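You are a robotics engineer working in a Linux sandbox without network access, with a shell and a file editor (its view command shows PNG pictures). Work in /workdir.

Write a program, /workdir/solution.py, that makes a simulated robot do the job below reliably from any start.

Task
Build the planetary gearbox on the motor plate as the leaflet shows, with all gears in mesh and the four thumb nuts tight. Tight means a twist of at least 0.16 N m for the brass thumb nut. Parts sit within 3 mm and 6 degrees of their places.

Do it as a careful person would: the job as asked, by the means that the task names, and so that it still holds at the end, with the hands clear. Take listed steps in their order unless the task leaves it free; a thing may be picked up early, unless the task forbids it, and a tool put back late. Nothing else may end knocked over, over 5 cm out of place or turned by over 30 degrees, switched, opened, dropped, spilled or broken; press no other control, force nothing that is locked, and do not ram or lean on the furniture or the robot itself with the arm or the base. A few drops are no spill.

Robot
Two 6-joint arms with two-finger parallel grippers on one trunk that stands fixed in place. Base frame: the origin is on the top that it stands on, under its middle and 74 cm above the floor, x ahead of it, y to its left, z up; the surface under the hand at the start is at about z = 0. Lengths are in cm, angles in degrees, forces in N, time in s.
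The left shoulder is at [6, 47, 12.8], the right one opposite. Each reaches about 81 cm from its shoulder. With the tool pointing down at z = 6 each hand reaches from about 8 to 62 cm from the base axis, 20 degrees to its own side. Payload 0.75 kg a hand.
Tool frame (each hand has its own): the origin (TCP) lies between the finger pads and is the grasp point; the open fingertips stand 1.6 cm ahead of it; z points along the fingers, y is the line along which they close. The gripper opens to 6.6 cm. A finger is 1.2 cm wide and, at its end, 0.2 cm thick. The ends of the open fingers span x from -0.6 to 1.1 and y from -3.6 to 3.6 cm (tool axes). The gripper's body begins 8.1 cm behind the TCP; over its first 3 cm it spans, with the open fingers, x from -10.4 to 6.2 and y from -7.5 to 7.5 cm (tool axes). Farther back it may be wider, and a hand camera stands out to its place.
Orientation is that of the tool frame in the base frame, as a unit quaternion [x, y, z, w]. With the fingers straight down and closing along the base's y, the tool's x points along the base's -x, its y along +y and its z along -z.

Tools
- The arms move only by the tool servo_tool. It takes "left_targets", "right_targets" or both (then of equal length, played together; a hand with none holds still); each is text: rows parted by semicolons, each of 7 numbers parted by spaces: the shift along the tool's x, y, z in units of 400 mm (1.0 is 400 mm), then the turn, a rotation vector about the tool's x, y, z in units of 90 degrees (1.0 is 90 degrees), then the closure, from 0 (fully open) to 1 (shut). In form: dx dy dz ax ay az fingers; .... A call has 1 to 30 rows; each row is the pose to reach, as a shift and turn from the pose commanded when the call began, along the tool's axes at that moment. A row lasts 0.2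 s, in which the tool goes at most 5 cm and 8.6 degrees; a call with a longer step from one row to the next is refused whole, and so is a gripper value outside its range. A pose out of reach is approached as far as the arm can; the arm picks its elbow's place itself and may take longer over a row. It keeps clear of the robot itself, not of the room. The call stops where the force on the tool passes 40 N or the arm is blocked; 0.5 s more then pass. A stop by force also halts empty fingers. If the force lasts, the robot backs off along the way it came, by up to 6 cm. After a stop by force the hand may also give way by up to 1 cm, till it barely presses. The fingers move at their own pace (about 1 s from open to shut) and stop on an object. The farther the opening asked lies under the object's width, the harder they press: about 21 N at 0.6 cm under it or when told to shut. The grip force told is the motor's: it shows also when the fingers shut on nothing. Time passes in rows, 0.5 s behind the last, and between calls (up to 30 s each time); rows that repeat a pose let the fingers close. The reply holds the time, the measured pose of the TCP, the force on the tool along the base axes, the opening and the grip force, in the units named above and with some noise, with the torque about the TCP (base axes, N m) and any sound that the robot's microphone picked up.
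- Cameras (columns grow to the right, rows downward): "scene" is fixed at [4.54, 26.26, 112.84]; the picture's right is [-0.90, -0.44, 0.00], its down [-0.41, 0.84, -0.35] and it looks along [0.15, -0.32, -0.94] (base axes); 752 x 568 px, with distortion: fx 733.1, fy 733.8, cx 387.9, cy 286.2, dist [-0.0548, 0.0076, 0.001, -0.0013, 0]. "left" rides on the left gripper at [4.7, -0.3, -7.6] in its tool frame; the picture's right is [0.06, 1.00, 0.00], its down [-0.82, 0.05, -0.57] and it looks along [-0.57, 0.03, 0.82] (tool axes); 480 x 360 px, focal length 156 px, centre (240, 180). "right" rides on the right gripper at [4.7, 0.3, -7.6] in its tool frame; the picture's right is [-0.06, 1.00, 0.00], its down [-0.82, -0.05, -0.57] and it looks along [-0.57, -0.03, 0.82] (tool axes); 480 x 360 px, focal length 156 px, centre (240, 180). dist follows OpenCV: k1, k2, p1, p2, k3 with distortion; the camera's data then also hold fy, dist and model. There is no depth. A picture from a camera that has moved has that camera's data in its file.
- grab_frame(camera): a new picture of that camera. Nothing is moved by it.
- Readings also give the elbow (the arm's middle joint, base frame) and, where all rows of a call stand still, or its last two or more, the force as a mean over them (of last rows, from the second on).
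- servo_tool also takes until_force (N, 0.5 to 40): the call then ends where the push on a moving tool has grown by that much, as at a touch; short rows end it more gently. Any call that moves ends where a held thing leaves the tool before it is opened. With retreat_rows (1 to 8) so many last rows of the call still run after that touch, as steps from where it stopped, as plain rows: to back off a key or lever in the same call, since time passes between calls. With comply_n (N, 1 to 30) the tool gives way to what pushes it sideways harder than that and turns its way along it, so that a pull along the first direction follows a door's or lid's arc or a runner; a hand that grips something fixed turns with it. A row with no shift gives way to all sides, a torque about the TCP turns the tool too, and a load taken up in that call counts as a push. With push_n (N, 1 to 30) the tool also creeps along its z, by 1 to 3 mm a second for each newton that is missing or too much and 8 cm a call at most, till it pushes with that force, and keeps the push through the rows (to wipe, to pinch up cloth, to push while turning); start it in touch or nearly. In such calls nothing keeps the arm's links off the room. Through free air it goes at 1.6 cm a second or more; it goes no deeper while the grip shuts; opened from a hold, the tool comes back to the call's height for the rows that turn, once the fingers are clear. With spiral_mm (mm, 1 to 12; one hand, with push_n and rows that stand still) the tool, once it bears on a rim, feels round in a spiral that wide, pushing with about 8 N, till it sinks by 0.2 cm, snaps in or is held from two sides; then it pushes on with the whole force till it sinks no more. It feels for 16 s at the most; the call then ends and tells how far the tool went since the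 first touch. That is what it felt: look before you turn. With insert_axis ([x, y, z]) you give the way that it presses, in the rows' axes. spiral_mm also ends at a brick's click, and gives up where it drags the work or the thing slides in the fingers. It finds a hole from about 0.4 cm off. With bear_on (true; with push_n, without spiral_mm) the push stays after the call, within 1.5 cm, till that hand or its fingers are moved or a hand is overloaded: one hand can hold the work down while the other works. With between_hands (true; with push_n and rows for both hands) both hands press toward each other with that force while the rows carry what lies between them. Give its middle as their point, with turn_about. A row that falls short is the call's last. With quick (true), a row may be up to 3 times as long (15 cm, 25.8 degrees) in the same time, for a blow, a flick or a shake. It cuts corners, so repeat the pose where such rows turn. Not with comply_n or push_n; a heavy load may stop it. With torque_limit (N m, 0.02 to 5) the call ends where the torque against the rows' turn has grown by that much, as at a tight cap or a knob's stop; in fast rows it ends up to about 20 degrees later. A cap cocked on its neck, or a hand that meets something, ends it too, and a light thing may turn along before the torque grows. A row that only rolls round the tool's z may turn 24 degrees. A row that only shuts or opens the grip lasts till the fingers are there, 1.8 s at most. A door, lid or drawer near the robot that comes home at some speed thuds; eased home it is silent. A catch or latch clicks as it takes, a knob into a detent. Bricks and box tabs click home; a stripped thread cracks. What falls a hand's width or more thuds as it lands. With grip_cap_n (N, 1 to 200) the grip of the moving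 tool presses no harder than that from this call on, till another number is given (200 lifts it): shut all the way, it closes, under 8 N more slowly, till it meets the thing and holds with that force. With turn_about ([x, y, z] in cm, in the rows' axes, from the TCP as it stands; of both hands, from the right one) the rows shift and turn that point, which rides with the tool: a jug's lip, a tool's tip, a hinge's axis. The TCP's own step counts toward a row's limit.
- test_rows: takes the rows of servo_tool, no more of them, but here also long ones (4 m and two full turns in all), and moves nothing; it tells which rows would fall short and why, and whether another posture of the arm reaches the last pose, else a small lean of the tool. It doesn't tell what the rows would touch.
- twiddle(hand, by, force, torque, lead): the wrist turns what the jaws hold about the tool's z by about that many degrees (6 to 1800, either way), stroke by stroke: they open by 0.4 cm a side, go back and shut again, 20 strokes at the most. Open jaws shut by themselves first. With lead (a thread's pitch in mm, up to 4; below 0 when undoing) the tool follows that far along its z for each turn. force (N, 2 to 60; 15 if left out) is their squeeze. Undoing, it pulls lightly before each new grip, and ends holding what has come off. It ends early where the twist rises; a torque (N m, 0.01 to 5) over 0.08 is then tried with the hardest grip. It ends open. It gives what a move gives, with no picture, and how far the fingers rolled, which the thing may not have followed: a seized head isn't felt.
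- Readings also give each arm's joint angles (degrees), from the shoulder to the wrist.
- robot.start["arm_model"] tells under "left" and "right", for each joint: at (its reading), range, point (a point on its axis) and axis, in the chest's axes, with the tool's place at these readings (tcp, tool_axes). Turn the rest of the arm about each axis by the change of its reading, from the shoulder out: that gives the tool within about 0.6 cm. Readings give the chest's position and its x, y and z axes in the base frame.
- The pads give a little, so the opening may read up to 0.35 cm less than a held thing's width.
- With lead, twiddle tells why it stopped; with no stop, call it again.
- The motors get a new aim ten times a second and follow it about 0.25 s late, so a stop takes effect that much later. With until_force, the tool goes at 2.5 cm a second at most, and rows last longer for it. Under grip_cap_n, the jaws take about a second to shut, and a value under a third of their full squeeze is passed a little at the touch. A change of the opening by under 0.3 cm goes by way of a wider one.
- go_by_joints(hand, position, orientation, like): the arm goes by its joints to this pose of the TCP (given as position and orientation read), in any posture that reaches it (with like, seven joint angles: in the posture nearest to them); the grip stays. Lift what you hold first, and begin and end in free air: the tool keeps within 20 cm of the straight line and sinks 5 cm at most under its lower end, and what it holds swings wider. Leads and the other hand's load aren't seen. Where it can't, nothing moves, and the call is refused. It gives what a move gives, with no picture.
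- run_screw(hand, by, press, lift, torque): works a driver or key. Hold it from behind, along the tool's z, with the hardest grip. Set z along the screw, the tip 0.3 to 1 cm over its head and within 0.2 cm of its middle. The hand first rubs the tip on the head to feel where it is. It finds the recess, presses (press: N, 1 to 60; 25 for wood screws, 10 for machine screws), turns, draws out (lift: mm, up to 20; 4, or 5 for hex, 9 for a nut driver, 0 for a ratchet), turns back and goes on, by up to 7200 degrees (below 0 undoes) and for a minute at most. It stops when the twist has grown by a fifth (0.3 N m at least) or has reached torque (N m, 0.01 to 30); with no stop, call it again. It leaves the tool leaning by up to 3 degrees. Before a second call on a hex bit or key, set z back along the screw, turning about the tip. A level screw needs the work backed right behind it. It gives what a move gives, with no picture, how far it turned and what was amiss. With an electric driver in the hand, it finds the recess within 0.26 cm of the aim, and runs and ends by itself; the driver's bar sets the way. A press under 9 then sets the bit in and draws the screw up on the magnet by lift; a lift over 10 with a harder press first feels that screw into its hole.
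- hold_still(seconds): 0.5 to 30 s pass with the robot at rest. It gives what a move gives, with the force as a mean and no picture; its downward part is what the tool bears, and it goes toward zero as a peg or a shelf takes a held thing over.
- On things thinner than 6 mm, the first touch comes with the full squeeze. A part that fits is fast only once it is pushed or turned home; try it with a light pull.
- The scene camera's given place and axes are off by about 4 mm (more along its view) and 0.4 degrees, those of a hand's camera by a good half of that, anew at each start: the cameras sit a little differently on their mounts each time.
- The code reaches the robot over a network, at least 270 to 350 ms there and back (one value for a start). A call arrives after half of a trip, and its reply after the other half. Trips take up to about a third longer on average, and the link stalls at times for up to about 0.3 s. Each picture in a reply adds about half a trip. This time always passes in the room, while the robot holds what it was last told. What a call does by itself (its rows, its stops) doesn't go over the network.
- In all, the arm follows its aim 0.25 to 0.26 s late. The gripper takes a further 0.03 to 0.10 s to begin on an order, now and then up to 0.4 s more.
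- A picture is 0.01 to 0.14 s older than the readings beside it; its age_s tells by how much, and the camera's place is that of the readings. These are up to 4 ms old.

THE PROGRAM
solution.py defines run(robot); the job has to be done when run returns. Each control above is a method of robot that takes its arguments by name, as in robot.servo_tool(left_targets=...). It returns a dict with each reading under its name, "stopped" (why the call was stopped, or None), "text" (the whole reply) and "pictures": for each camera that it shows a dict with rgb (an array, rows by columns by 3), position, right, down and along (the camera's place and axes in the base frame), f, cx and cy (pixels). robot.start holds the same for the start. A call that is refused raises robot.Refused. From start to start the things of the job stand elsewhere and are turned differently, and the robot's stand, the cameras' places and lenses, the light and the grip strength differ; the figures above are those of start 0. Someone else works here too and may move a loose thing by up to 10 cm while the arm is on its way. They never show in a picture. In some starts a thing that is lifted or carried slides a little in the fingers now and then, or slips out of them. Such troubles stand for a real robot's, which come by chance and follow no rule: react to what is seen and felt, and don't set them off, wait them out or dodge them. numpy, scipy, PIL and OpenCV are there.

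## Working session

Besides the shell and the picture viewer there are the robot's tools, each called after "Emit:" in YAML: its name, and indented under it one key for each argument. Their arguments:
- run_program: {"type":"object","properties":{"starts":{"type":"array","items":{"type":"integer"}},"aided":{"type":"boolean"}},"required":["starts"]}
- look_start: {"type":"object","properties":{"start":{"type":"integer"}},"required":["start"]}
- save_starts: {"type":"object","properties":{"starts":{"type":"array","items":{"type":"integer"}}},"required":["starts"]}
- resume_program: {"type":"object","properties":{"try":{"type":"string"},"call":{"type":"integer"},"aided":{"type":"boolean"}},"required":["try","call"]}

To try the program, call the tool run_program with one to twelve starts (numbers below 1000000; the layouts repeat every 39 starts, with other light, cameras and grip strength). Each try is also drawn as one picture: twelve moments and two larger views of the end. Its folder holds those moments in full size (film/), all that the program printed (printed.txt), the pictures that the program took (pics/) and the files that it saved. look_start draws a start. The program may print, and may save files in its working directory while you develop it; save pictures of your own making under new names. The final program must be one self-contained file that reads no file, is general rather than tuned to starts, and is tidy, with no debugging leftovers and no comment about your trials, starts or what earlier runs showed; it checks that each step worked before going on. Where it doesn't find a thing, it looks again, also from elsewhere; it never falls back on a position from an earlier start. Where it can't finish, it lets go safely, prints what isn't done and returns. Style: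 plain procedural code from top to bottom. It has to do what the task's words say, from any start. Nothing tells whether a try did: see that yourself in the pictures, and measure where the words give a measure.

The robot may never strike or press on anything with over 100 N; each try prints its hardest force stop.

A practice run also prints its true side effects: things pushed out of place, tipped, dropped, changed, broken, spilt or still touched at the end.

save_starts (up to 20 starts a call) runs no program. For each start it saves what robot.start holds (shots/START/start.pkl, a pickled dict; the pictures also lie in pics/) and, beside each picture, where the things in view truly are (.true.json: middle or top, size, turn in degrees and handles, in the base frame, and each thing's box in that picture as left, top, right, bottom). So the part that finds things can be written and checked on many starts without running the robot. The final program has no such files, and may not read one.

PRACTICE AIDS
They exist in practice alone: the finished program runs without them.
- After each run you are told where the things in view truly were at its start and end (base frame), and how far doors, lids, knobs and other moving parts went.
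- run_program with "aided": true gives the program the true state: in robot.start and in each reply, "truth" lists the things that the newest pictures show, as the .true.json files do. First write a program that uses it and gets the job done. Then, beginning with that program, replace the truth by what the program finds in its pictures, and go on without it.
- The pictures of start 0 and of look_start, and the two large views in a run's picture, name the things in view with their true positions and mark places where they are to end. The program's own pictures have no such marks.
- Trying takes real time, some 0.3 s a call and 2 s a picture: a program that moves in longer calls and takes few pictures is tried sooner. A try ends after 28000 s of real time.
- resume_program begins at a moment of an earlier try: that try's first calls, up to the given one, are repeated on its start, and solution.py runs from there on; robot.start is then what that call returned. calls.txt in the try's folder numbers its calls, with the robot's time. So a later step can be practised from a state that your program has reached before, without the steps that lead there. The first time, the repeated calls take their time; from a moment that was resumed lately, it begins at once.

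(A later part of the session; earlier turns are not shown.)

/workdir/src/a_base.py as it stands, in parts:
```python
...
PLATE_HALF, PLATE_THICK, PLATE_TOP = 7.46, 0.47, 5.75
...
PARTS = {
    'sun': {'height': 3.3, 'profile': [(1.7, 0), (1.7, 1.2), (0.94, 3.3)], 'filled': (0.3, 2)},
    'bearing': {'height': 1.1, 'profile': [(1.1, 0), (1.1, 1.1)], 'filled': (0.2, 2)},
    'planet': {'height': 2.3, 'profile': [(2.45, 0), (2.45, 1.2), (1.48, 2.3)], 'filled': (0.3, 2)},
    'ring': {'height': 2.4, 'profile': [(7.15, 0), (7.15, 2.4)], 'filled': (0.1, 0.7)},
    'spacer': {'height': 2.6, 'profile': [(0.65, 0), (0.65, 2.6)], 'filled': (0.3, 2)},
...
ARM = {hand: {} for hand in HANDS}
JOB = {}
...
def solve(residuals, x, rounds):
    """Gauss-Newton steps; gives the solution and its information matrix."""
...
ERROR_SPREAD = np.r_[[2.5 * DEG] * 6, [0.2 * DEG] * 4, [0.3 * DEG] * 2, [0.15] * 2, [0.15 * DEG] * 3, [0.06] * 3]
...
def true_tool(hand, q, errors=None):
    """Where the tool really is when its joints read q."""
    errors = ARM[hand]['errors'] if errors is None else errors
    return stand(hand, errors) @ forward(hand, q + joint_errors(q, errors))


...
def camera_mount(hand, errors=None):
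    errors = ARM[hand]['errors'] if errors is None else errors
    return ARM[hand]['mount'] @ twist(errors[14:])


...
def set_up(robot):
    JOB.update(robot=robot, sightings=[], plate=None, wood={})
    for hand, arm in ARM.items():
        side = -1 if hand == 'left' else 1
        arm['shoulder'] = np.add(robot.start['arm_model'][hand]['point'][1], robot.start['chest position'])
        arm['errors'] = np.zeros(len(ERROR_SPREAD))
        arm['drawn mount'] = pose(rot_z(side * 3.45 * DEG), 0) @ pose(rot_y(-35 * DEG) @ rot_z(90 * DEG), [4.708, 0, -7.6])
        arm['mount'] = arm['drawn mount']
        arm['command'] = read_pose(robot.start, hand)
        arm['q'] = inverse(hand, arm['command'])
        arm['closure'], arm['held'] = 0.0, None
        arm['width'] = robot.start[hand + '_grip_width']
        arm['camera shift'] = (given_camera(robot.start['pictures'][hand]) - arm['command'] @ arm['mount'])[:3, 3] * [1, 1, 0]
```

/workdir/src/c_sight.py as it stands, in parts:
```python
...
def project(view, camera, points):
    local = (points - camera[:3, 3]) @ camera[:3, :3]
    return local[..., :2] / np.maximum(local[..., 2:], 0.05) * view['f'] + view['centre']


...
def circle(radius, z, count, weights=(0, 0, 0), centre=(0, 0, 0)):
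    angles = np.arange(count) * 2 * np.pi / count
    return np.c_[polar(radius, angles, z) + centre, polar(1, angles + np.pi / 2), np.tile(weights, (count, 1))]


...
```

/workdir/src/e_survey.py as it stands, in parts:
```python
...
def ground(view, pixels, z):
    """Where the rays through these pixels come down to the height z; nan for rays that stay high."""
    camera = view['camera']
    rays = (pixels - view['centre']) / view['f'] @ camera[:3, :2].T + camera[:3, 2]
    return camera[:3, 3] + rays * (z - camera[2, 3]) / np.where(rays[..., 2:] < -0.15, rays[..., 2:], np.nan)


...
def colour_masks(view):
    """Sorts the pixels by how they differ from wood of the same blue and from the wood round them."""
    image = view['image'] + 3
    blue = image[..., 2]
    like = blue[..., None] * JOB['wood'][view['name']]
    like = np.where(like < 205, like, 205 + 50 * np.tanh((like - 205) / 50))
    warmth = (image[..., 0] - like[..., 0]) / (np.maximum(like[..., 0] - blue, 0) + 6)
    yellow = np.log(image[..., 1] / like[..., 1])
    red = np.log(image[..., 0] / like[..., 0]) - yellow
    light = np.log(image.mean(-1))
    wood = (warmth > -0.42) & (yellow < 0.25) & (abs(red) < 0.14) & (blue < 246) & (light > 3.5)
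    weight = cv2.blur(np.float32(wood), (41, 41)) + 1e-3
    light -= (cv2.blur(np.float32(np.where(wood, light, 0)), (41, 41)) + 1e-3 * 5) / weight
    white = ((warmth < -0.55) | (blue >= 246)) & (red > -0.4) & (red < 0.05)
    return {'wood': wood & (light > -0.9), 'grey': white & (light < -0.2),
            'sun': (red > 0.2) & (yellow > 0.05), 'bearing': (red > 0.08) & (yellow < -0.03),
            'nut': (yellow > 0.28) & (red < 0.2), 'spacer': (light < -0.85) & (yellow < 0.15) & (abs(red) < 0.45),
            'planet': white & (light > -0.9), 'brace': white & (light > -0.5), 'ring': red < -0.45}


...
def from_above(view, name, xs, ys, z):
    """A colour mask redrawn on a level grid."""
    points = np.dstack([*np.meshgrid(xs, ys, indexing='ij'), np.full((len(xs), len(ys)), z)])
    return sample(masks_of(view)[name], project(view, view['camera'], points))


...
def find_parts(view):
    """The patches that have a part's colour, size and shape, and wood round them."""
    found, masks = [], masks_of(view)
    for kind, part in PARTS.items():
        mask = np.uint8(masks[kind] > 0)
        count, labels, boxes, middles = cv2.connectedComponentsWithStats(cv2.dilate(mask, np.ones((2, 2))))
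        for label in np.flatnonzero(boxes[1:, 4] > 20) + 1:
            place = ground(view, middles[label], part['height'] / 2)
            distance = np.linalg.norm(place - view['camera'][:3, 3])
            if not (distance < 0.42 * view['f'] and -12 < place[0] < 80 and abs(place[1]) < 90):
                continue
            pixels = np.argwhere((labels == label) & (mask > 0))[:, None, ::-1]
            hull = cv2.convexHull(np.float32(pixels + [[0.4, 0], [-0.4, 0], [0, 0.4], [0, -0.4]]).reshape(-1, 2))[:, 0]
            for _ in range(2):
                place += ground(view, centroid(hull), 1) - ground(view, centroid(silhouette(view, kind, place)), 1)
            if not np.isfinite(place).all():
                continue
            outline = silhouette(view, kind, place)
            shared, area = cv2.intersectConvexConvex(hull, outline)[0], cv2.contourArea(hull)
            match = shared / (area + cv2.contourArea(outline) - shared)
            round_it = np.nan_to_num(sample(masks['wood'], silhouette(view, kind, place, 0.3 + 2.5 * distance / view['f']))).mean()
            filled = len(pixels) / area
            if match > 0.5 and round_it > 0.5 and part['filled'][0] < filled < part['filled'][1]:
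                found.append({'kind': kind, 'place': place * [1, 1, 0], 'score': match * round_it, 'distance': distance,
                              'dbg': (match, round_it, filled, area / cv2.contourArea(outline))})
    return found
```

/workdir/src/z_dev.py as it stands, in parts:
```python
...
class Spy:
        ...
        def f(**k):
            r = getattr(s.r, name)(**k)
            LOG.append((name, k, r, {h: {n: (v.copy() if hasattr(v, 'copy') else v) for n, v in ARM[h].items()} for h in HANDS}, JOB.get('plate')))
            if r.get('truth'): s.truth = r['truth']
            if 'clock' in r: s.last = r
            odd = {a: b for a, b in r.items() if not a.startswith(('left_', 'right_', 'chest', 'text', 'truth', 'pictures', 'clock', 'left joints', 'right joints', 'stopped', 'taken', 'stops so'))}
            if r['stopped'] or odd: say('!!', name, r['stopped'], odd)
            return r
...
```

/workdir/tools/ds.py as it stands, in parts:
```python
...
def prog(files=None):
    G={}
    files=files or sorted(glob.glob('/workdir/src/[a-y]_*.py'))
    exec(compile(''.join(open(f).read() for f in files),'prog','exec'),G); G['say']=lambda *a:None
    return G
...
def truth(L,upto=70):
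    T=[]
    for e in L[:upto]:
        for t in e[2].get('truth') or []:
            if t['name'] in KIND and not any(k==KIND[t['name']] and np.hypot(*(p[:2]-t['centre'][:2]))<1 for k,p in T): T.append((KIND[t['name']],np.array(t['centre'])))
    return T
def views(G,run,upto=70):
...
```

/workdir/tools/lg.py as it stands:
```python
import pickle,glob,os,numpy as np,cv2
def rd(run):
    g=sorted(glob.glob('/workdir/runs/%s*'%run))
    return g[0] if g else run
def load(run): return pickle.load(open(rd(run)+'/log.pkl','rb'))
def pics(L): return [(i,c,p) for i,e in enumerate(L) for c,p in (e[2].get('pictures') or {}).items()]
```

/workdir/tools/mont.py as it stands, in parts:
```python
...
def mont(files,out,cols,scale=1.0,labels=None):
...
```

View /workdir/view/a.png

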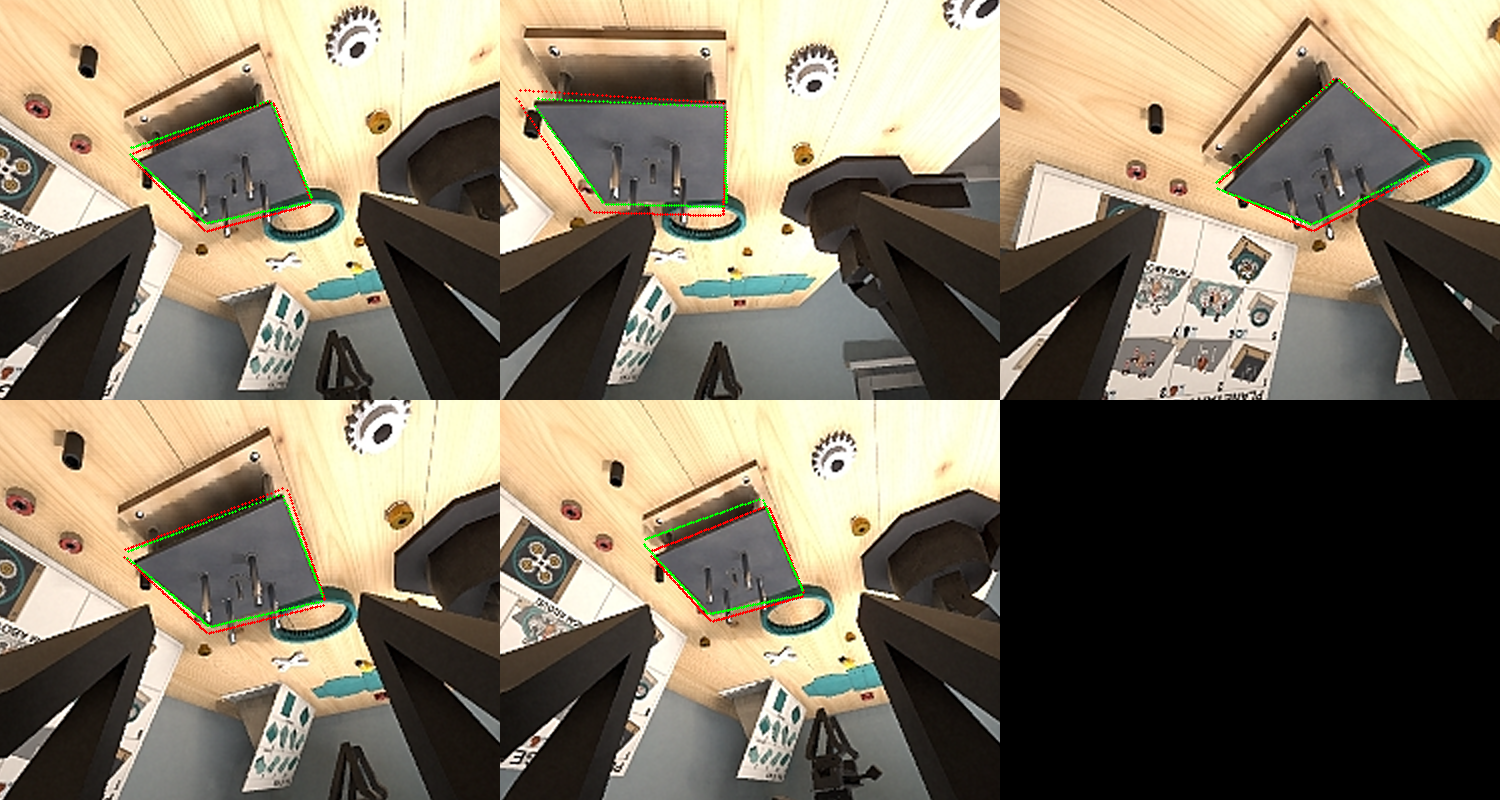

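```bash
cd /workdir; python - <<'E'
s=open('/workdir/src/e_survey.py').read()
s=s.replace("""    return {'wood': wood & (light > -0.9), 'grey'""","""    table = (warmth > -0.42) & (abs(yellow) < 0.3) & (abs(red) < 0.3) & (blue < 250) & (light > -1.1)
    labels, boxes = cv2.connectedComponentsWithStats(cv2.erode(np.uint8(table), np.ones((2, 2))), connectivity=4)[1:3]
    return {'wood': wood & (light > -0.9), 'table': (labels > 0) & (boxes[labels, 4] > 1200), 'grey'""")
a=s.index("            if match > 0.5 and round_it")
s=s[:a]+'''            if match * round_it ** 3 > 0.35 and part['filled'][0] < filled < part['filled'][1]:
                found.append({'kind': kind, 'place': place * [1, 1, 0], 'evidence': (match * round_it ** 3) ** 2,
                              'weight': (view['camera'][2, 3] / distance ** 2) ** 2, 'pixel': project(view, view['camera'], place)})
    return found


def radius_of(kind):
    return max(radius for radius, z in PARTS[kind]['profile'])


def note_parts(view):
    """Adds what a picture shows to the list of loose parts."""
    for new in find_parts(view):
        for old in JOB['parts']:
            if old['kind'] == new['kind'] and np.linalg.norm(old['place'] - new['place']) < radius_of(new['kind']) + 1.1:
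                old['weight'] += new['weight']
                old['evidence'] += new['evidence']
                old['place'] = old['place'] + (new['place'] - old['place']) * new['weight'] / old['weight']
                break
        else:
            if np.abs(new['place'][:2] - JOB['plate'][:2]).max() > PLATE_HALF:
                JOB['parts'].append(new)


def calibrate_on_parts(hand, views):
    """Fits the errors of an arm that is too far from the plate to the parts that the other cameras have placed."""
    marks = [(view, [new for new in find_parts(view) if any(old['kind'] == new['kind'] for old in JOB['parts'])]) for view in views]
    found = [new for view, some in marks for new in some]

    def places(errors):
        cameras = [dict(view, camera=true_tool(hand, view['q'], errors) @ camera_mount(hand, errors)) for view, some in marks]
        return np.array([ground(camera, new['pixel'], PARTS[new['kind']]['height'] / 2)[:2]
                         for camera, (view, some) in zip(cameras, marks) for new in some])

    errors = ARM[hand]['errors']
    for scale in (5, 4, 3, 2, 1.5, 1, 1, 0.7) if found else ():
        goals = np.array([min((old['place'][:2] for old in JOB['parts'] if old['kind'] == new['kind']),
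                              key=lambda one: np.linalg.norm(one - place)) for new, place in zip(found, places(errors))])
        weights = scale / (scale ** 2 + ((places(errors) - goals) ** 2).sum(1, keepdims=True))
        errors = solve(lambda x: np.r_[x / ERROR_SPREAD, np.nan_to_num(weights * (places(x) - goals)).ravel()], errors, 1)[0]
    ARM[hand]['errors'] = errors


# ---------------------------------------------------------------- the map of what stands on the table

MAP_X, MAP_Y = np.arange(-20, 90, 0.5), np.arange(-100, 100, 0.5)


def map_table(views):
    """Heights of unknown things: where no bare table is seen, they rise away from the robot like the leaflets."""
    bare, card = (np.array([from_above(view, name, MAP_X, MAP_Y, 0) for view in views]) for name in ('table', 'ring'))
    x, y = np.meshgrid(MAP_X, MAP_Y, indexing='ij')
    near = np.array([np.hypot(x - view['camera'][0, 3], y - view['camera'][1, 3]) < 1.3 * view['camera'][2, 3] for view in views])
    free = ((bare > 0.5) & near).any(0) | (((card > 0.5) & near).sum(0) > 0.6 * (np.isfinite(card) & near).sum(0)) | (x < 0)
    free |= np.maximum(abs(x - JOB['plate'][0]), abs(y - JOB['plate'][1])) < PLATE_HALF + 2.5
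    for part in JOB['parts']:
        free |= np.hypot(x - part['place'][0], y - part['place'][1]) < radius_of(part['kind']) + 1.2
    stands = [(np.hypot(x - arm['shoulder'][0], y - arm['shoulder'][1]), 11.0, 6.5, 14) for arm in ARM.values()]
    stands.append((np.hypot(x, y), 6.5, 5.0, 100))
    for distance, foot, column, top in stands:
        free |= distance < foot + 1.5
    taken = cv2.morphologyEx(np.uint8(~free), cv2.MORPH_OPEN, np.ones((2, 2)))
    heights = np.zeros(free.shape, np.float32)
    for row in range(1, len(MAP_X)):
        heights[row] = taken[row] * np.clip(heights[row - 1] + 0.5 * 1.7, 2.5, 22)
    for distance, foot, column, top in stands:
        heights = np.maximum(heights, np.where(distance < column, top, np.where(distance < foot, 3, 0)))
    JOB['heights'] = heights
'''
open('/workdir/src/e_survey.py','w').write(s)
s=open('/workdir/src/a_base.py').read()
s=s.replace("wood={})","wood={}, parts=[])")
open('/workdir/src/a_base.py','w').write(s)
E
cat > tools/t11.py <<'E'
from ds import *
import time
G=prog(); ims=[]
for run in ['018_start%d'%s for s in (5,12,15,22,29,33)]:
    L,V=views(G,run,61); G['learn_wood'](V); J=G['JOB']; T=truth(L)
    far=[h for h in G['HANDS'] if np.hypot(*(J['plate'][:2]-G['ARM'][h]['shoulder'][:2]))>68]
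    sc=[v for v in V if v['name']=='scene']; g=G['spot_plate'](sc[1],[30,5],(17,45))
    for v in sc: v['camera'][:2,3]+=J['plate'][:2]-g[0][:2]
    t0=time.time()
    for v in V:
        if v['name'] not in far: G['note_parts'](v)
    for h in far:
        old=G['ARM'][h]['errors']; G['ARM'][h]['errors']=old*0
        W=[G['place_view'](v) for v in V if v['name']==h and v['i']<36]
        G['calibrate_on_parts'](h,W); print('  far',h,old[:6]*57.3,G['ARM'][h]['errors'][:6]*57.3)
        for v in W: G['note_parts'](G['place_view'](v))
        V=[v for v in V if v['name']!=h]+W
    G['map_table'](V); print(run,g,J['plate'],'%.1f s'%(time.time()-t0))
    for k in G['PARTS']:
        P=sorted([p for p in J['parts'] if p['kind']==k],key=lambda p:-p['evidence'])
        print('   ',k,' '.join('%.1f(%.1f)'%(p['evidence'],min([np.hypot(*(p['place']-q)[:2]) for kk,q in T if kk==k]+[99])) for p in P),end=';')
    print()
    im=cv2.applyColorMap((J['heights'].clip(0,25)*10).astype(np.uint8),cv2.COLORMAP_JET)
    im=cv2.resize(im,None,fx=1.5,fy=1.5,interpolation=cv2.INTER_NEAREST)
    for p in J['parts']: cv2.circle(im,(int((p['place'][1]+100)*3),int((p['place'][0]+20)*3)),int(G['radius_of'](p['kind'])*3),(255,255,255),1)
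    ims+= [im[::-1,::-1], cv2.resize(sc[1]['rgb'][...,::-1],(437,330))]
mont(ims,'/workdir/view/a.png',4,.8)
E
cd tools; rm -f ../view/a.png; python t11.py
```

```text
018_start5 (array([33.5 ,  0.75,  0.  ]), np.float32(0.98440295)) [32.94 -0.09 -0.01] 3.4 s
    sun 5.9(0.6);    bearing 4.0(0.2) 4.0(0.5) 3.7(0.2) 3.2(0.3);    planet 5.4(0.3) 5.3(0.7) 4.1(0.5) 1.7(0.5) 0.2(33.2);    ring 4.2(0.1);    spacer 6.2(0.4) 4.1(0.5) 3.5(0.4) 2.3(0.5) 1.0(19.1);    brace 4.8(0.4);    nut 11.2(0.4) 8.5(0.5) 7.0(0.4) 0.2(0.4);
018_start12 (array([33.25, -9.75,  0.  ]), np.float32(1.2581813)) [ 33.62 -10.44  -0.02] 3.4 s
    sun 2.8(0.7);    bearing 6.9(0.2) 5.2(0.8) 4.6(0.3) 2.6(0.3) 0.2(22.2);    planet 7.6(0.7) 7.5(0.7) 6.0(0.5) 4.4(0.8);    ring 2.7(0.4);    spacer 3.5(0.6) 3.5(0.3) 3.1(0.8) 3.0(0.4) 0.2(24.3);    brace 3.1(0.7);    nut 5.9(0.9) 4.3(0.9) 3.0(0.9) 2.1(0.6) 0.2(18.8);
  far right [0. 0. 0. 0. 0. 0.] [ 0.65 -0.09 -0.4   3.57 -1.41  2.11]
018_start15 (array([33.25, 29.5 ,  0.  ]), np.float32(1.3073466)) [33.23 29.68 -0.01] 2.8 s
    sun 3.7(0.4);    bearing 4.2(0.6) 4.1(0.5) 3.5(0.5) 2.5(0.4) 0.1(11.5);    planet 5.9(0.4) 4.5(0.4) 2.5(0.7) 2.0(0.4);    ring 2.4(0.2);    spacer 3.6(0.4) 3.6(0.4) 2.9(0.5) 2.9(0.5) 1.3(18.9);    brace 1.9(0.2);    nut 4.6(38.3) 2.6(0.5) 2.4(33.7) 1.8(22.1);
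  far right [-1.59 -0.72  0.75  3.73 -0.3  -4.29] [-1.3   0.28 -0.62  3.37  0.51 -3.42]
018_start22 (array([34.25, 20.75,  0.  ]), np.float32(1.3527197)) [33.9  19.97 -0.  ] 3.1 s
    sun 6.0(0.5);    bearing 4.1(0.4) 3.6(0.3) 3.2(0.5) 2.5(0.5);    planet 7.8(0.5) 5.5(0.5) 5.3(0.4) 2.5(0.2);    ring 2.0(0.7);    spacer 4.2(0.4) 3.5(0.4) 3.4(0.4) 3.3(0.5) 1.2(17.1);    brace 3.8(0.5);    nut 5.6(22.5) 4.7(0.5) 3.4(25.7) 0.9(0.5);
018_start29 (array([ 34.75, -10.25,   0.  ]), np.float32(1.4105806)) [33.15 -9.76  0.  ] 3.3 s
    sun 5.4(0.3);    bearing 4.5(0.4) 4.3(0.4) 2.5(0.5) 2.0(0.2);    planet 7.7(0.3) 5.8(0.2) 4.2(0.2) 3.9(0.3) 0.2(23.1) 0.2(11.0);    ring 3.6(0.2);    spacer 4.7(0.4) 3.7(0.4) 3.6(0.3) 3.0(0.3) 0.1(13.9);    brace 2.6(0.6);    nut 10.3(6.3) 9.4(11.9) 5.3(44.3) 5.2(0.3) 0.4(43.8);
018_start33 (array([34.75, 14.75,  0.  ]), np.float32(1.1105993)) [33.36 14.92 -0.01] 2.8 s
    sun 4.6(0.3);    bearing 7.1(0.1) 5.2(0.3) 4.3(0.2) 3.1(0.2);    planet 8.5(0.2) 6.7(0.2) 6.3(0.2) 2.1(0.2) 0.4(45.3) 0.2(8.4);    ring 4.7(0.2);    spacer 4.8(0.3) 4.8(0.1) 4.3(0.3) 2.9(0.4) 0.6(11.5);    brace 4.3(0.2);    nut 9.4(33.2) 7.4(0.1) 4.9(44.6) 3.8(50.0);
```

View /workdir/view/a.png

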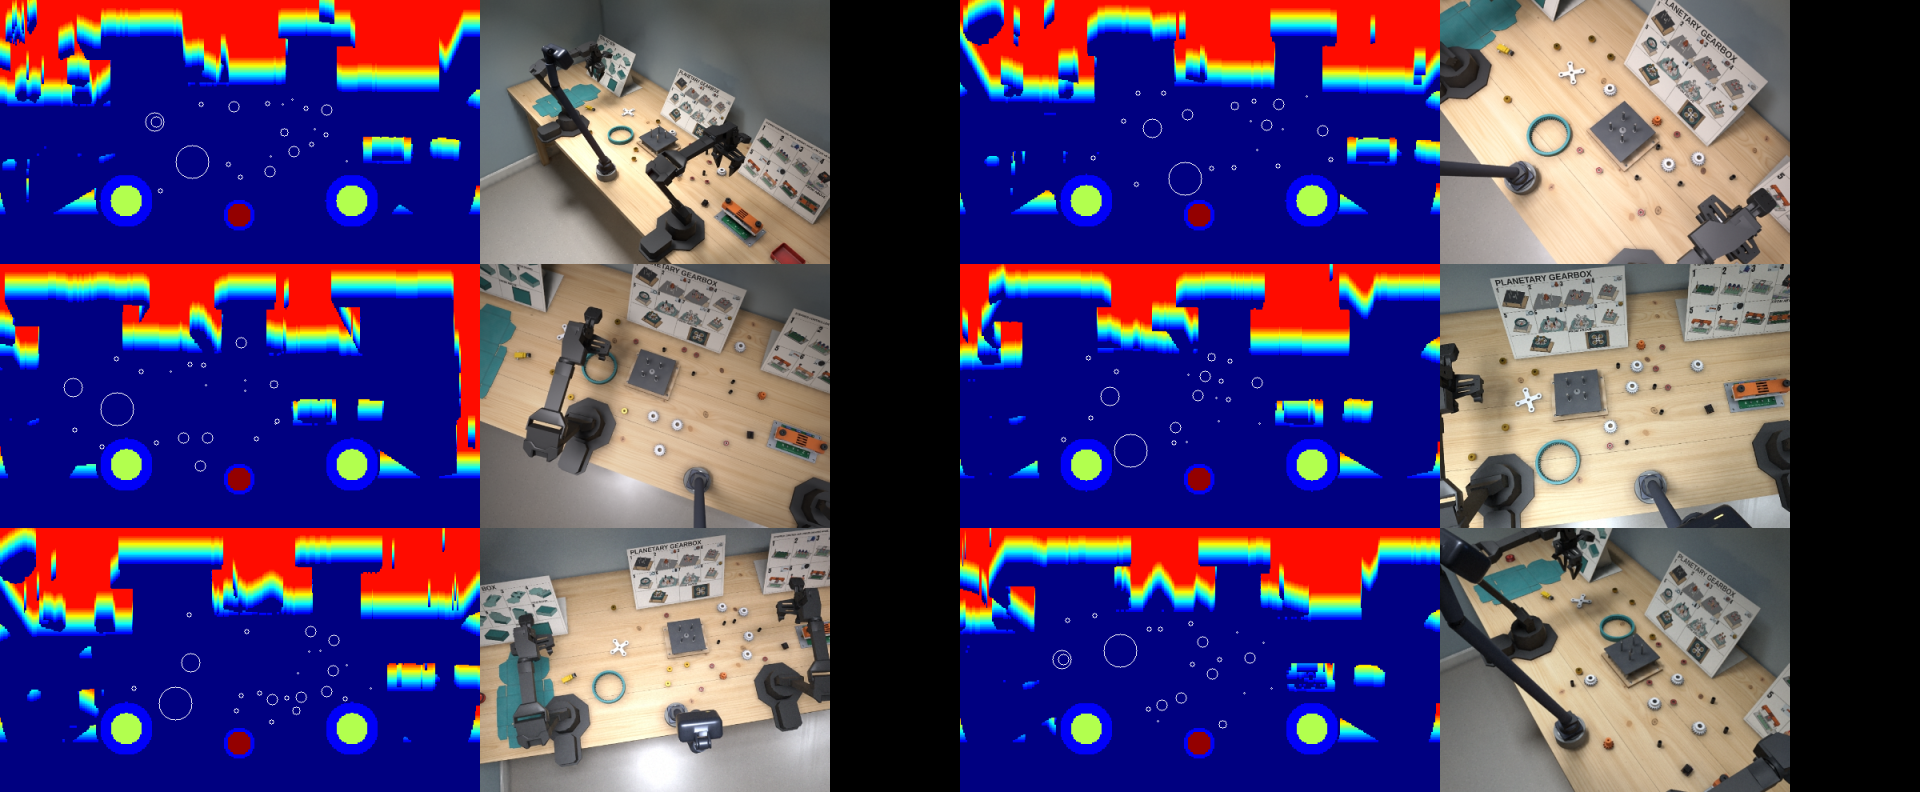

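```bash
cd /workdir; cat > tools/t12.py <<'E'
from ds import *
G=prog(); ims=[]
for run in ['018_start%d'%s for s in (15,29,33)]:
    L,V=views(G,run,61); G['learn_wood'](V); J=G['JOB']
    X,Y=G['MAP_X'],G['MAP_Y']
    bare=np.array([G['from_above'](v,'table',X,Y,0) for v in V]); x,y=np.meshgrid(X,Y,indexing='ij')
    near=np.array([np.hypot(x-v['camera'][0,3],y-v['camera'][1,3])<1.3*v['camera'][2,3] for v in V])
    n=(np.isfinite(bare)&near).sum(0); c=((bare>.5)&near).sum(0)
    im=cv2.applyColorMap((c/np.maximum(n,1)*255).astype(np.uint8),cv2.COLORMAP_JET); im[c==0]=0
    ims.append(cv2.resize(im[::-1,::-1],(640,352),interpolation=cv2.INTER_NEAREST))
    box=(x>56)&(x<64)&(abs(y-J['plate'][1]+(3 if run[-2:]!='29' else 0))<12)
    bad=np.argsort(-(((bare>.5)&near)[:,box]).sum(1))[:2]
    for k in bad:
        v=V[k]; im=v['rgb'][...,::-1].copy(); m=G['masks_of'](v)['table']>0; im[m]=im[m]*[.5,1,.5]; ims.append(cv2.resize(im,(480,360)))
mont(ims,'/workdir/view/a.png',3,.9)
E
cd tools; rm -f ../view/a.png; python t12.py
```

```text
(no output)
```

View /workdir/view/a.png

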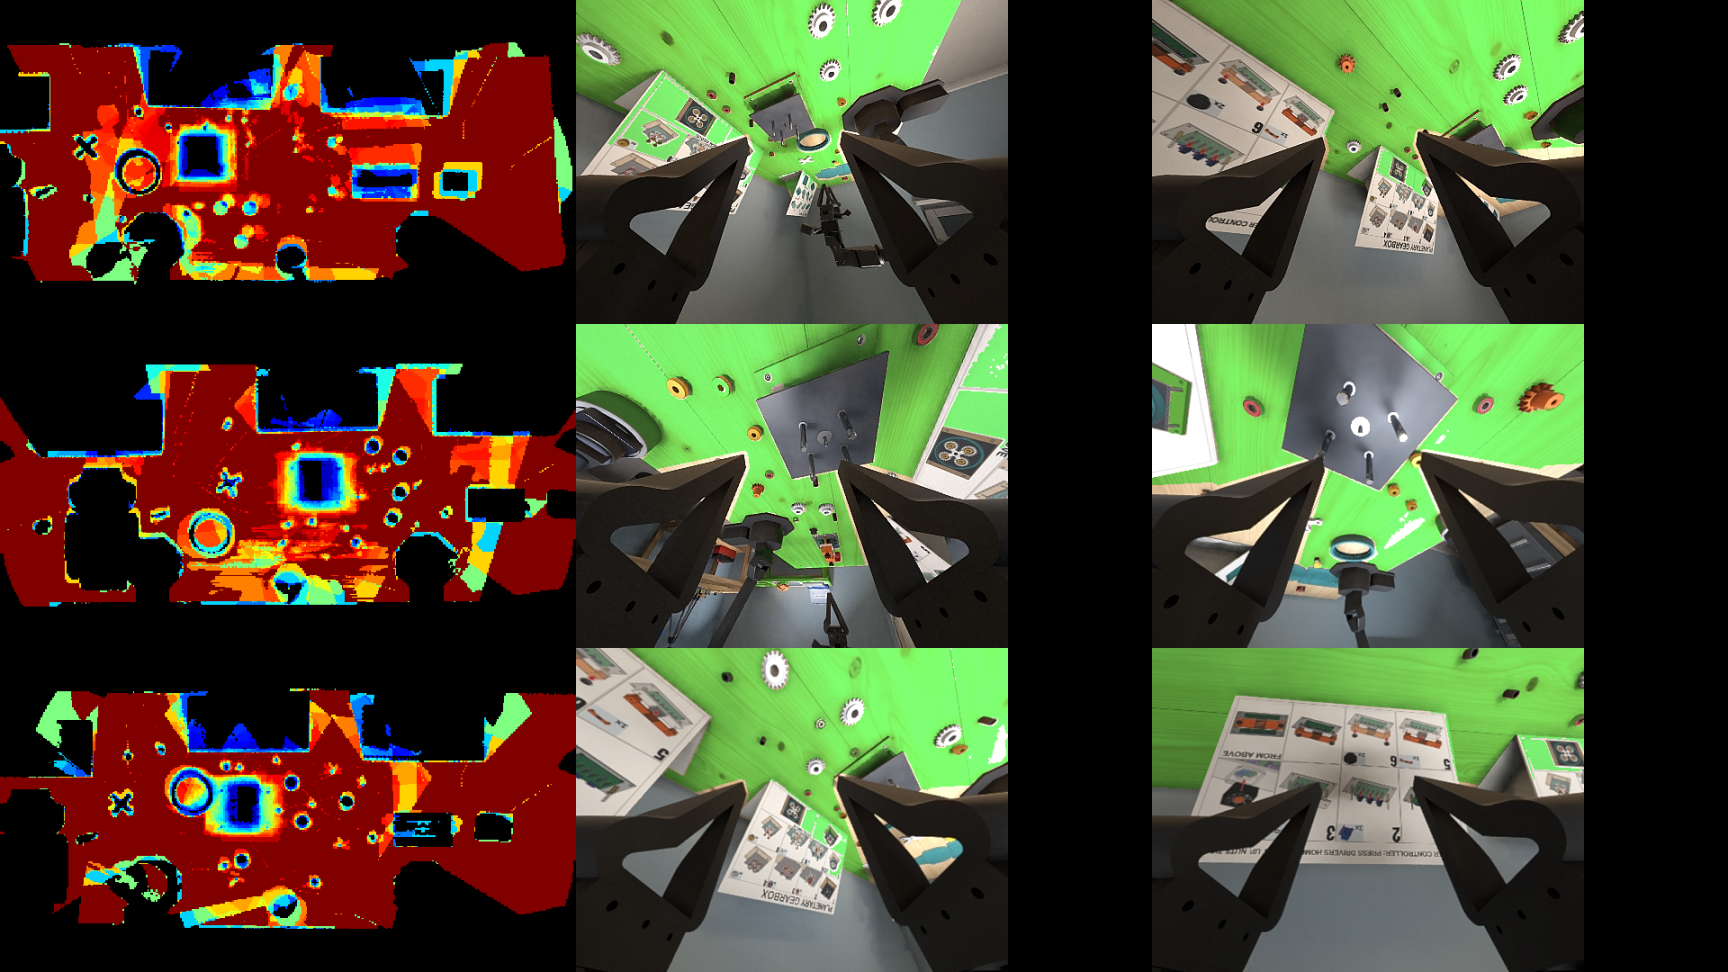

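```bash
cd /workdir; python - <<'E'
s=open('/workdir/src/e_survey.py').read()
a=s.index("    table = (warmth"); b=s.index("'grey'")
s=s[:a]+"""    table = (warmth > -0.42) & (abs(yellow) < 0.3) & (abs(red) < 0.3) & (blue < 250) & (light > -1.1)
    return {'wood': wood & (light > -0.9), 'flat': table | (red < -0.45), """+s[b:]
a=s.index("    bare, card ="); b=s.index("    free |= np.maximum")
s=s[:a]+"""    flat = np.array([from_above(view, 'flat', MAP_X, MAP_Y, 0) for view in views])
    x, y = np.meshgrid(MAP_X, MAP_Y, indexing='ij')
    near = np.array([np.hypot(x - view['camera'][0, 3], y - view['camera'][1, 3]) < 1.3 * view['camera'][2, 3] for view in views])
    free = (((flat > 0.5) & near).sum(0) > 0.45 * (np.isfinite(flat) & near).sum(0)) | (x < 0)
"""+s[b:]
open('/workdir/src/e_survey.py','w').write(s)
E
cat > tools/t13.py <<'E'
from ds import *
G=prog(); ims=[]
for run in ['018_start%d'%s for s in (5,12,15,29)]:
    L,V=views(G,run,61); J=G['JOB']; p=J['plate']
    xs=np.arange(-14,14,.1)+p[0]; ys=np.arange(-14,14,.1)+p[1]
    pts=np.dstack([*np.meshgrid(xs,ys,indexing='ij'),np.full((280,280),1.2)])
    W=sorted([v for v in V if v['name']!='scene' and 5<v['i']<36],key=lambda v:-np.isfinite(G['sample'](v['image'],G['project'](v,v['camera'],pts))).mean()+.01*np.hypot(*(v['camera'][:2,3]-p[:2])))
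    for v in W[:3]:
        im=np.nan_to_num(G['sample'](v['image'],G['project'](v,v['camera'],pts))).astype(np.uint8)[::-1,::-1,::-1].copy()
        cv2.rectangle(im,(140-75,140-75),(215,215),(0,0,255),1); cv2.rectangle(im,(140-95,140-95),(235,235),(255,0,0),1); ims.append(im)
mont(ims,'/workdir/view/a.png',6,1)
m=L[0][2]['arm_model']['left']; print(m['range'],m['axis'])
E
cd tools; rm -f ../view/a.png; python t13.py
```

```text
[[-175.0, 175.0], [-104.0, 70.0], [0.0, 0.0], [2.0, 178.0], [-175.0, 175.0], [-105.0, 126.0], [-175.0, 175.0]] [[0.0, 0.0, -1.0], [0.0027, 1.0, 0.0], [0.0, 0.0, 0.0], [0.0027, 1.0, 0.0], [-0.9876, 0.0027, -0.157], [0.0024, 1.0, 0.002], [0.0144, -0.002, 0.9999]]
```

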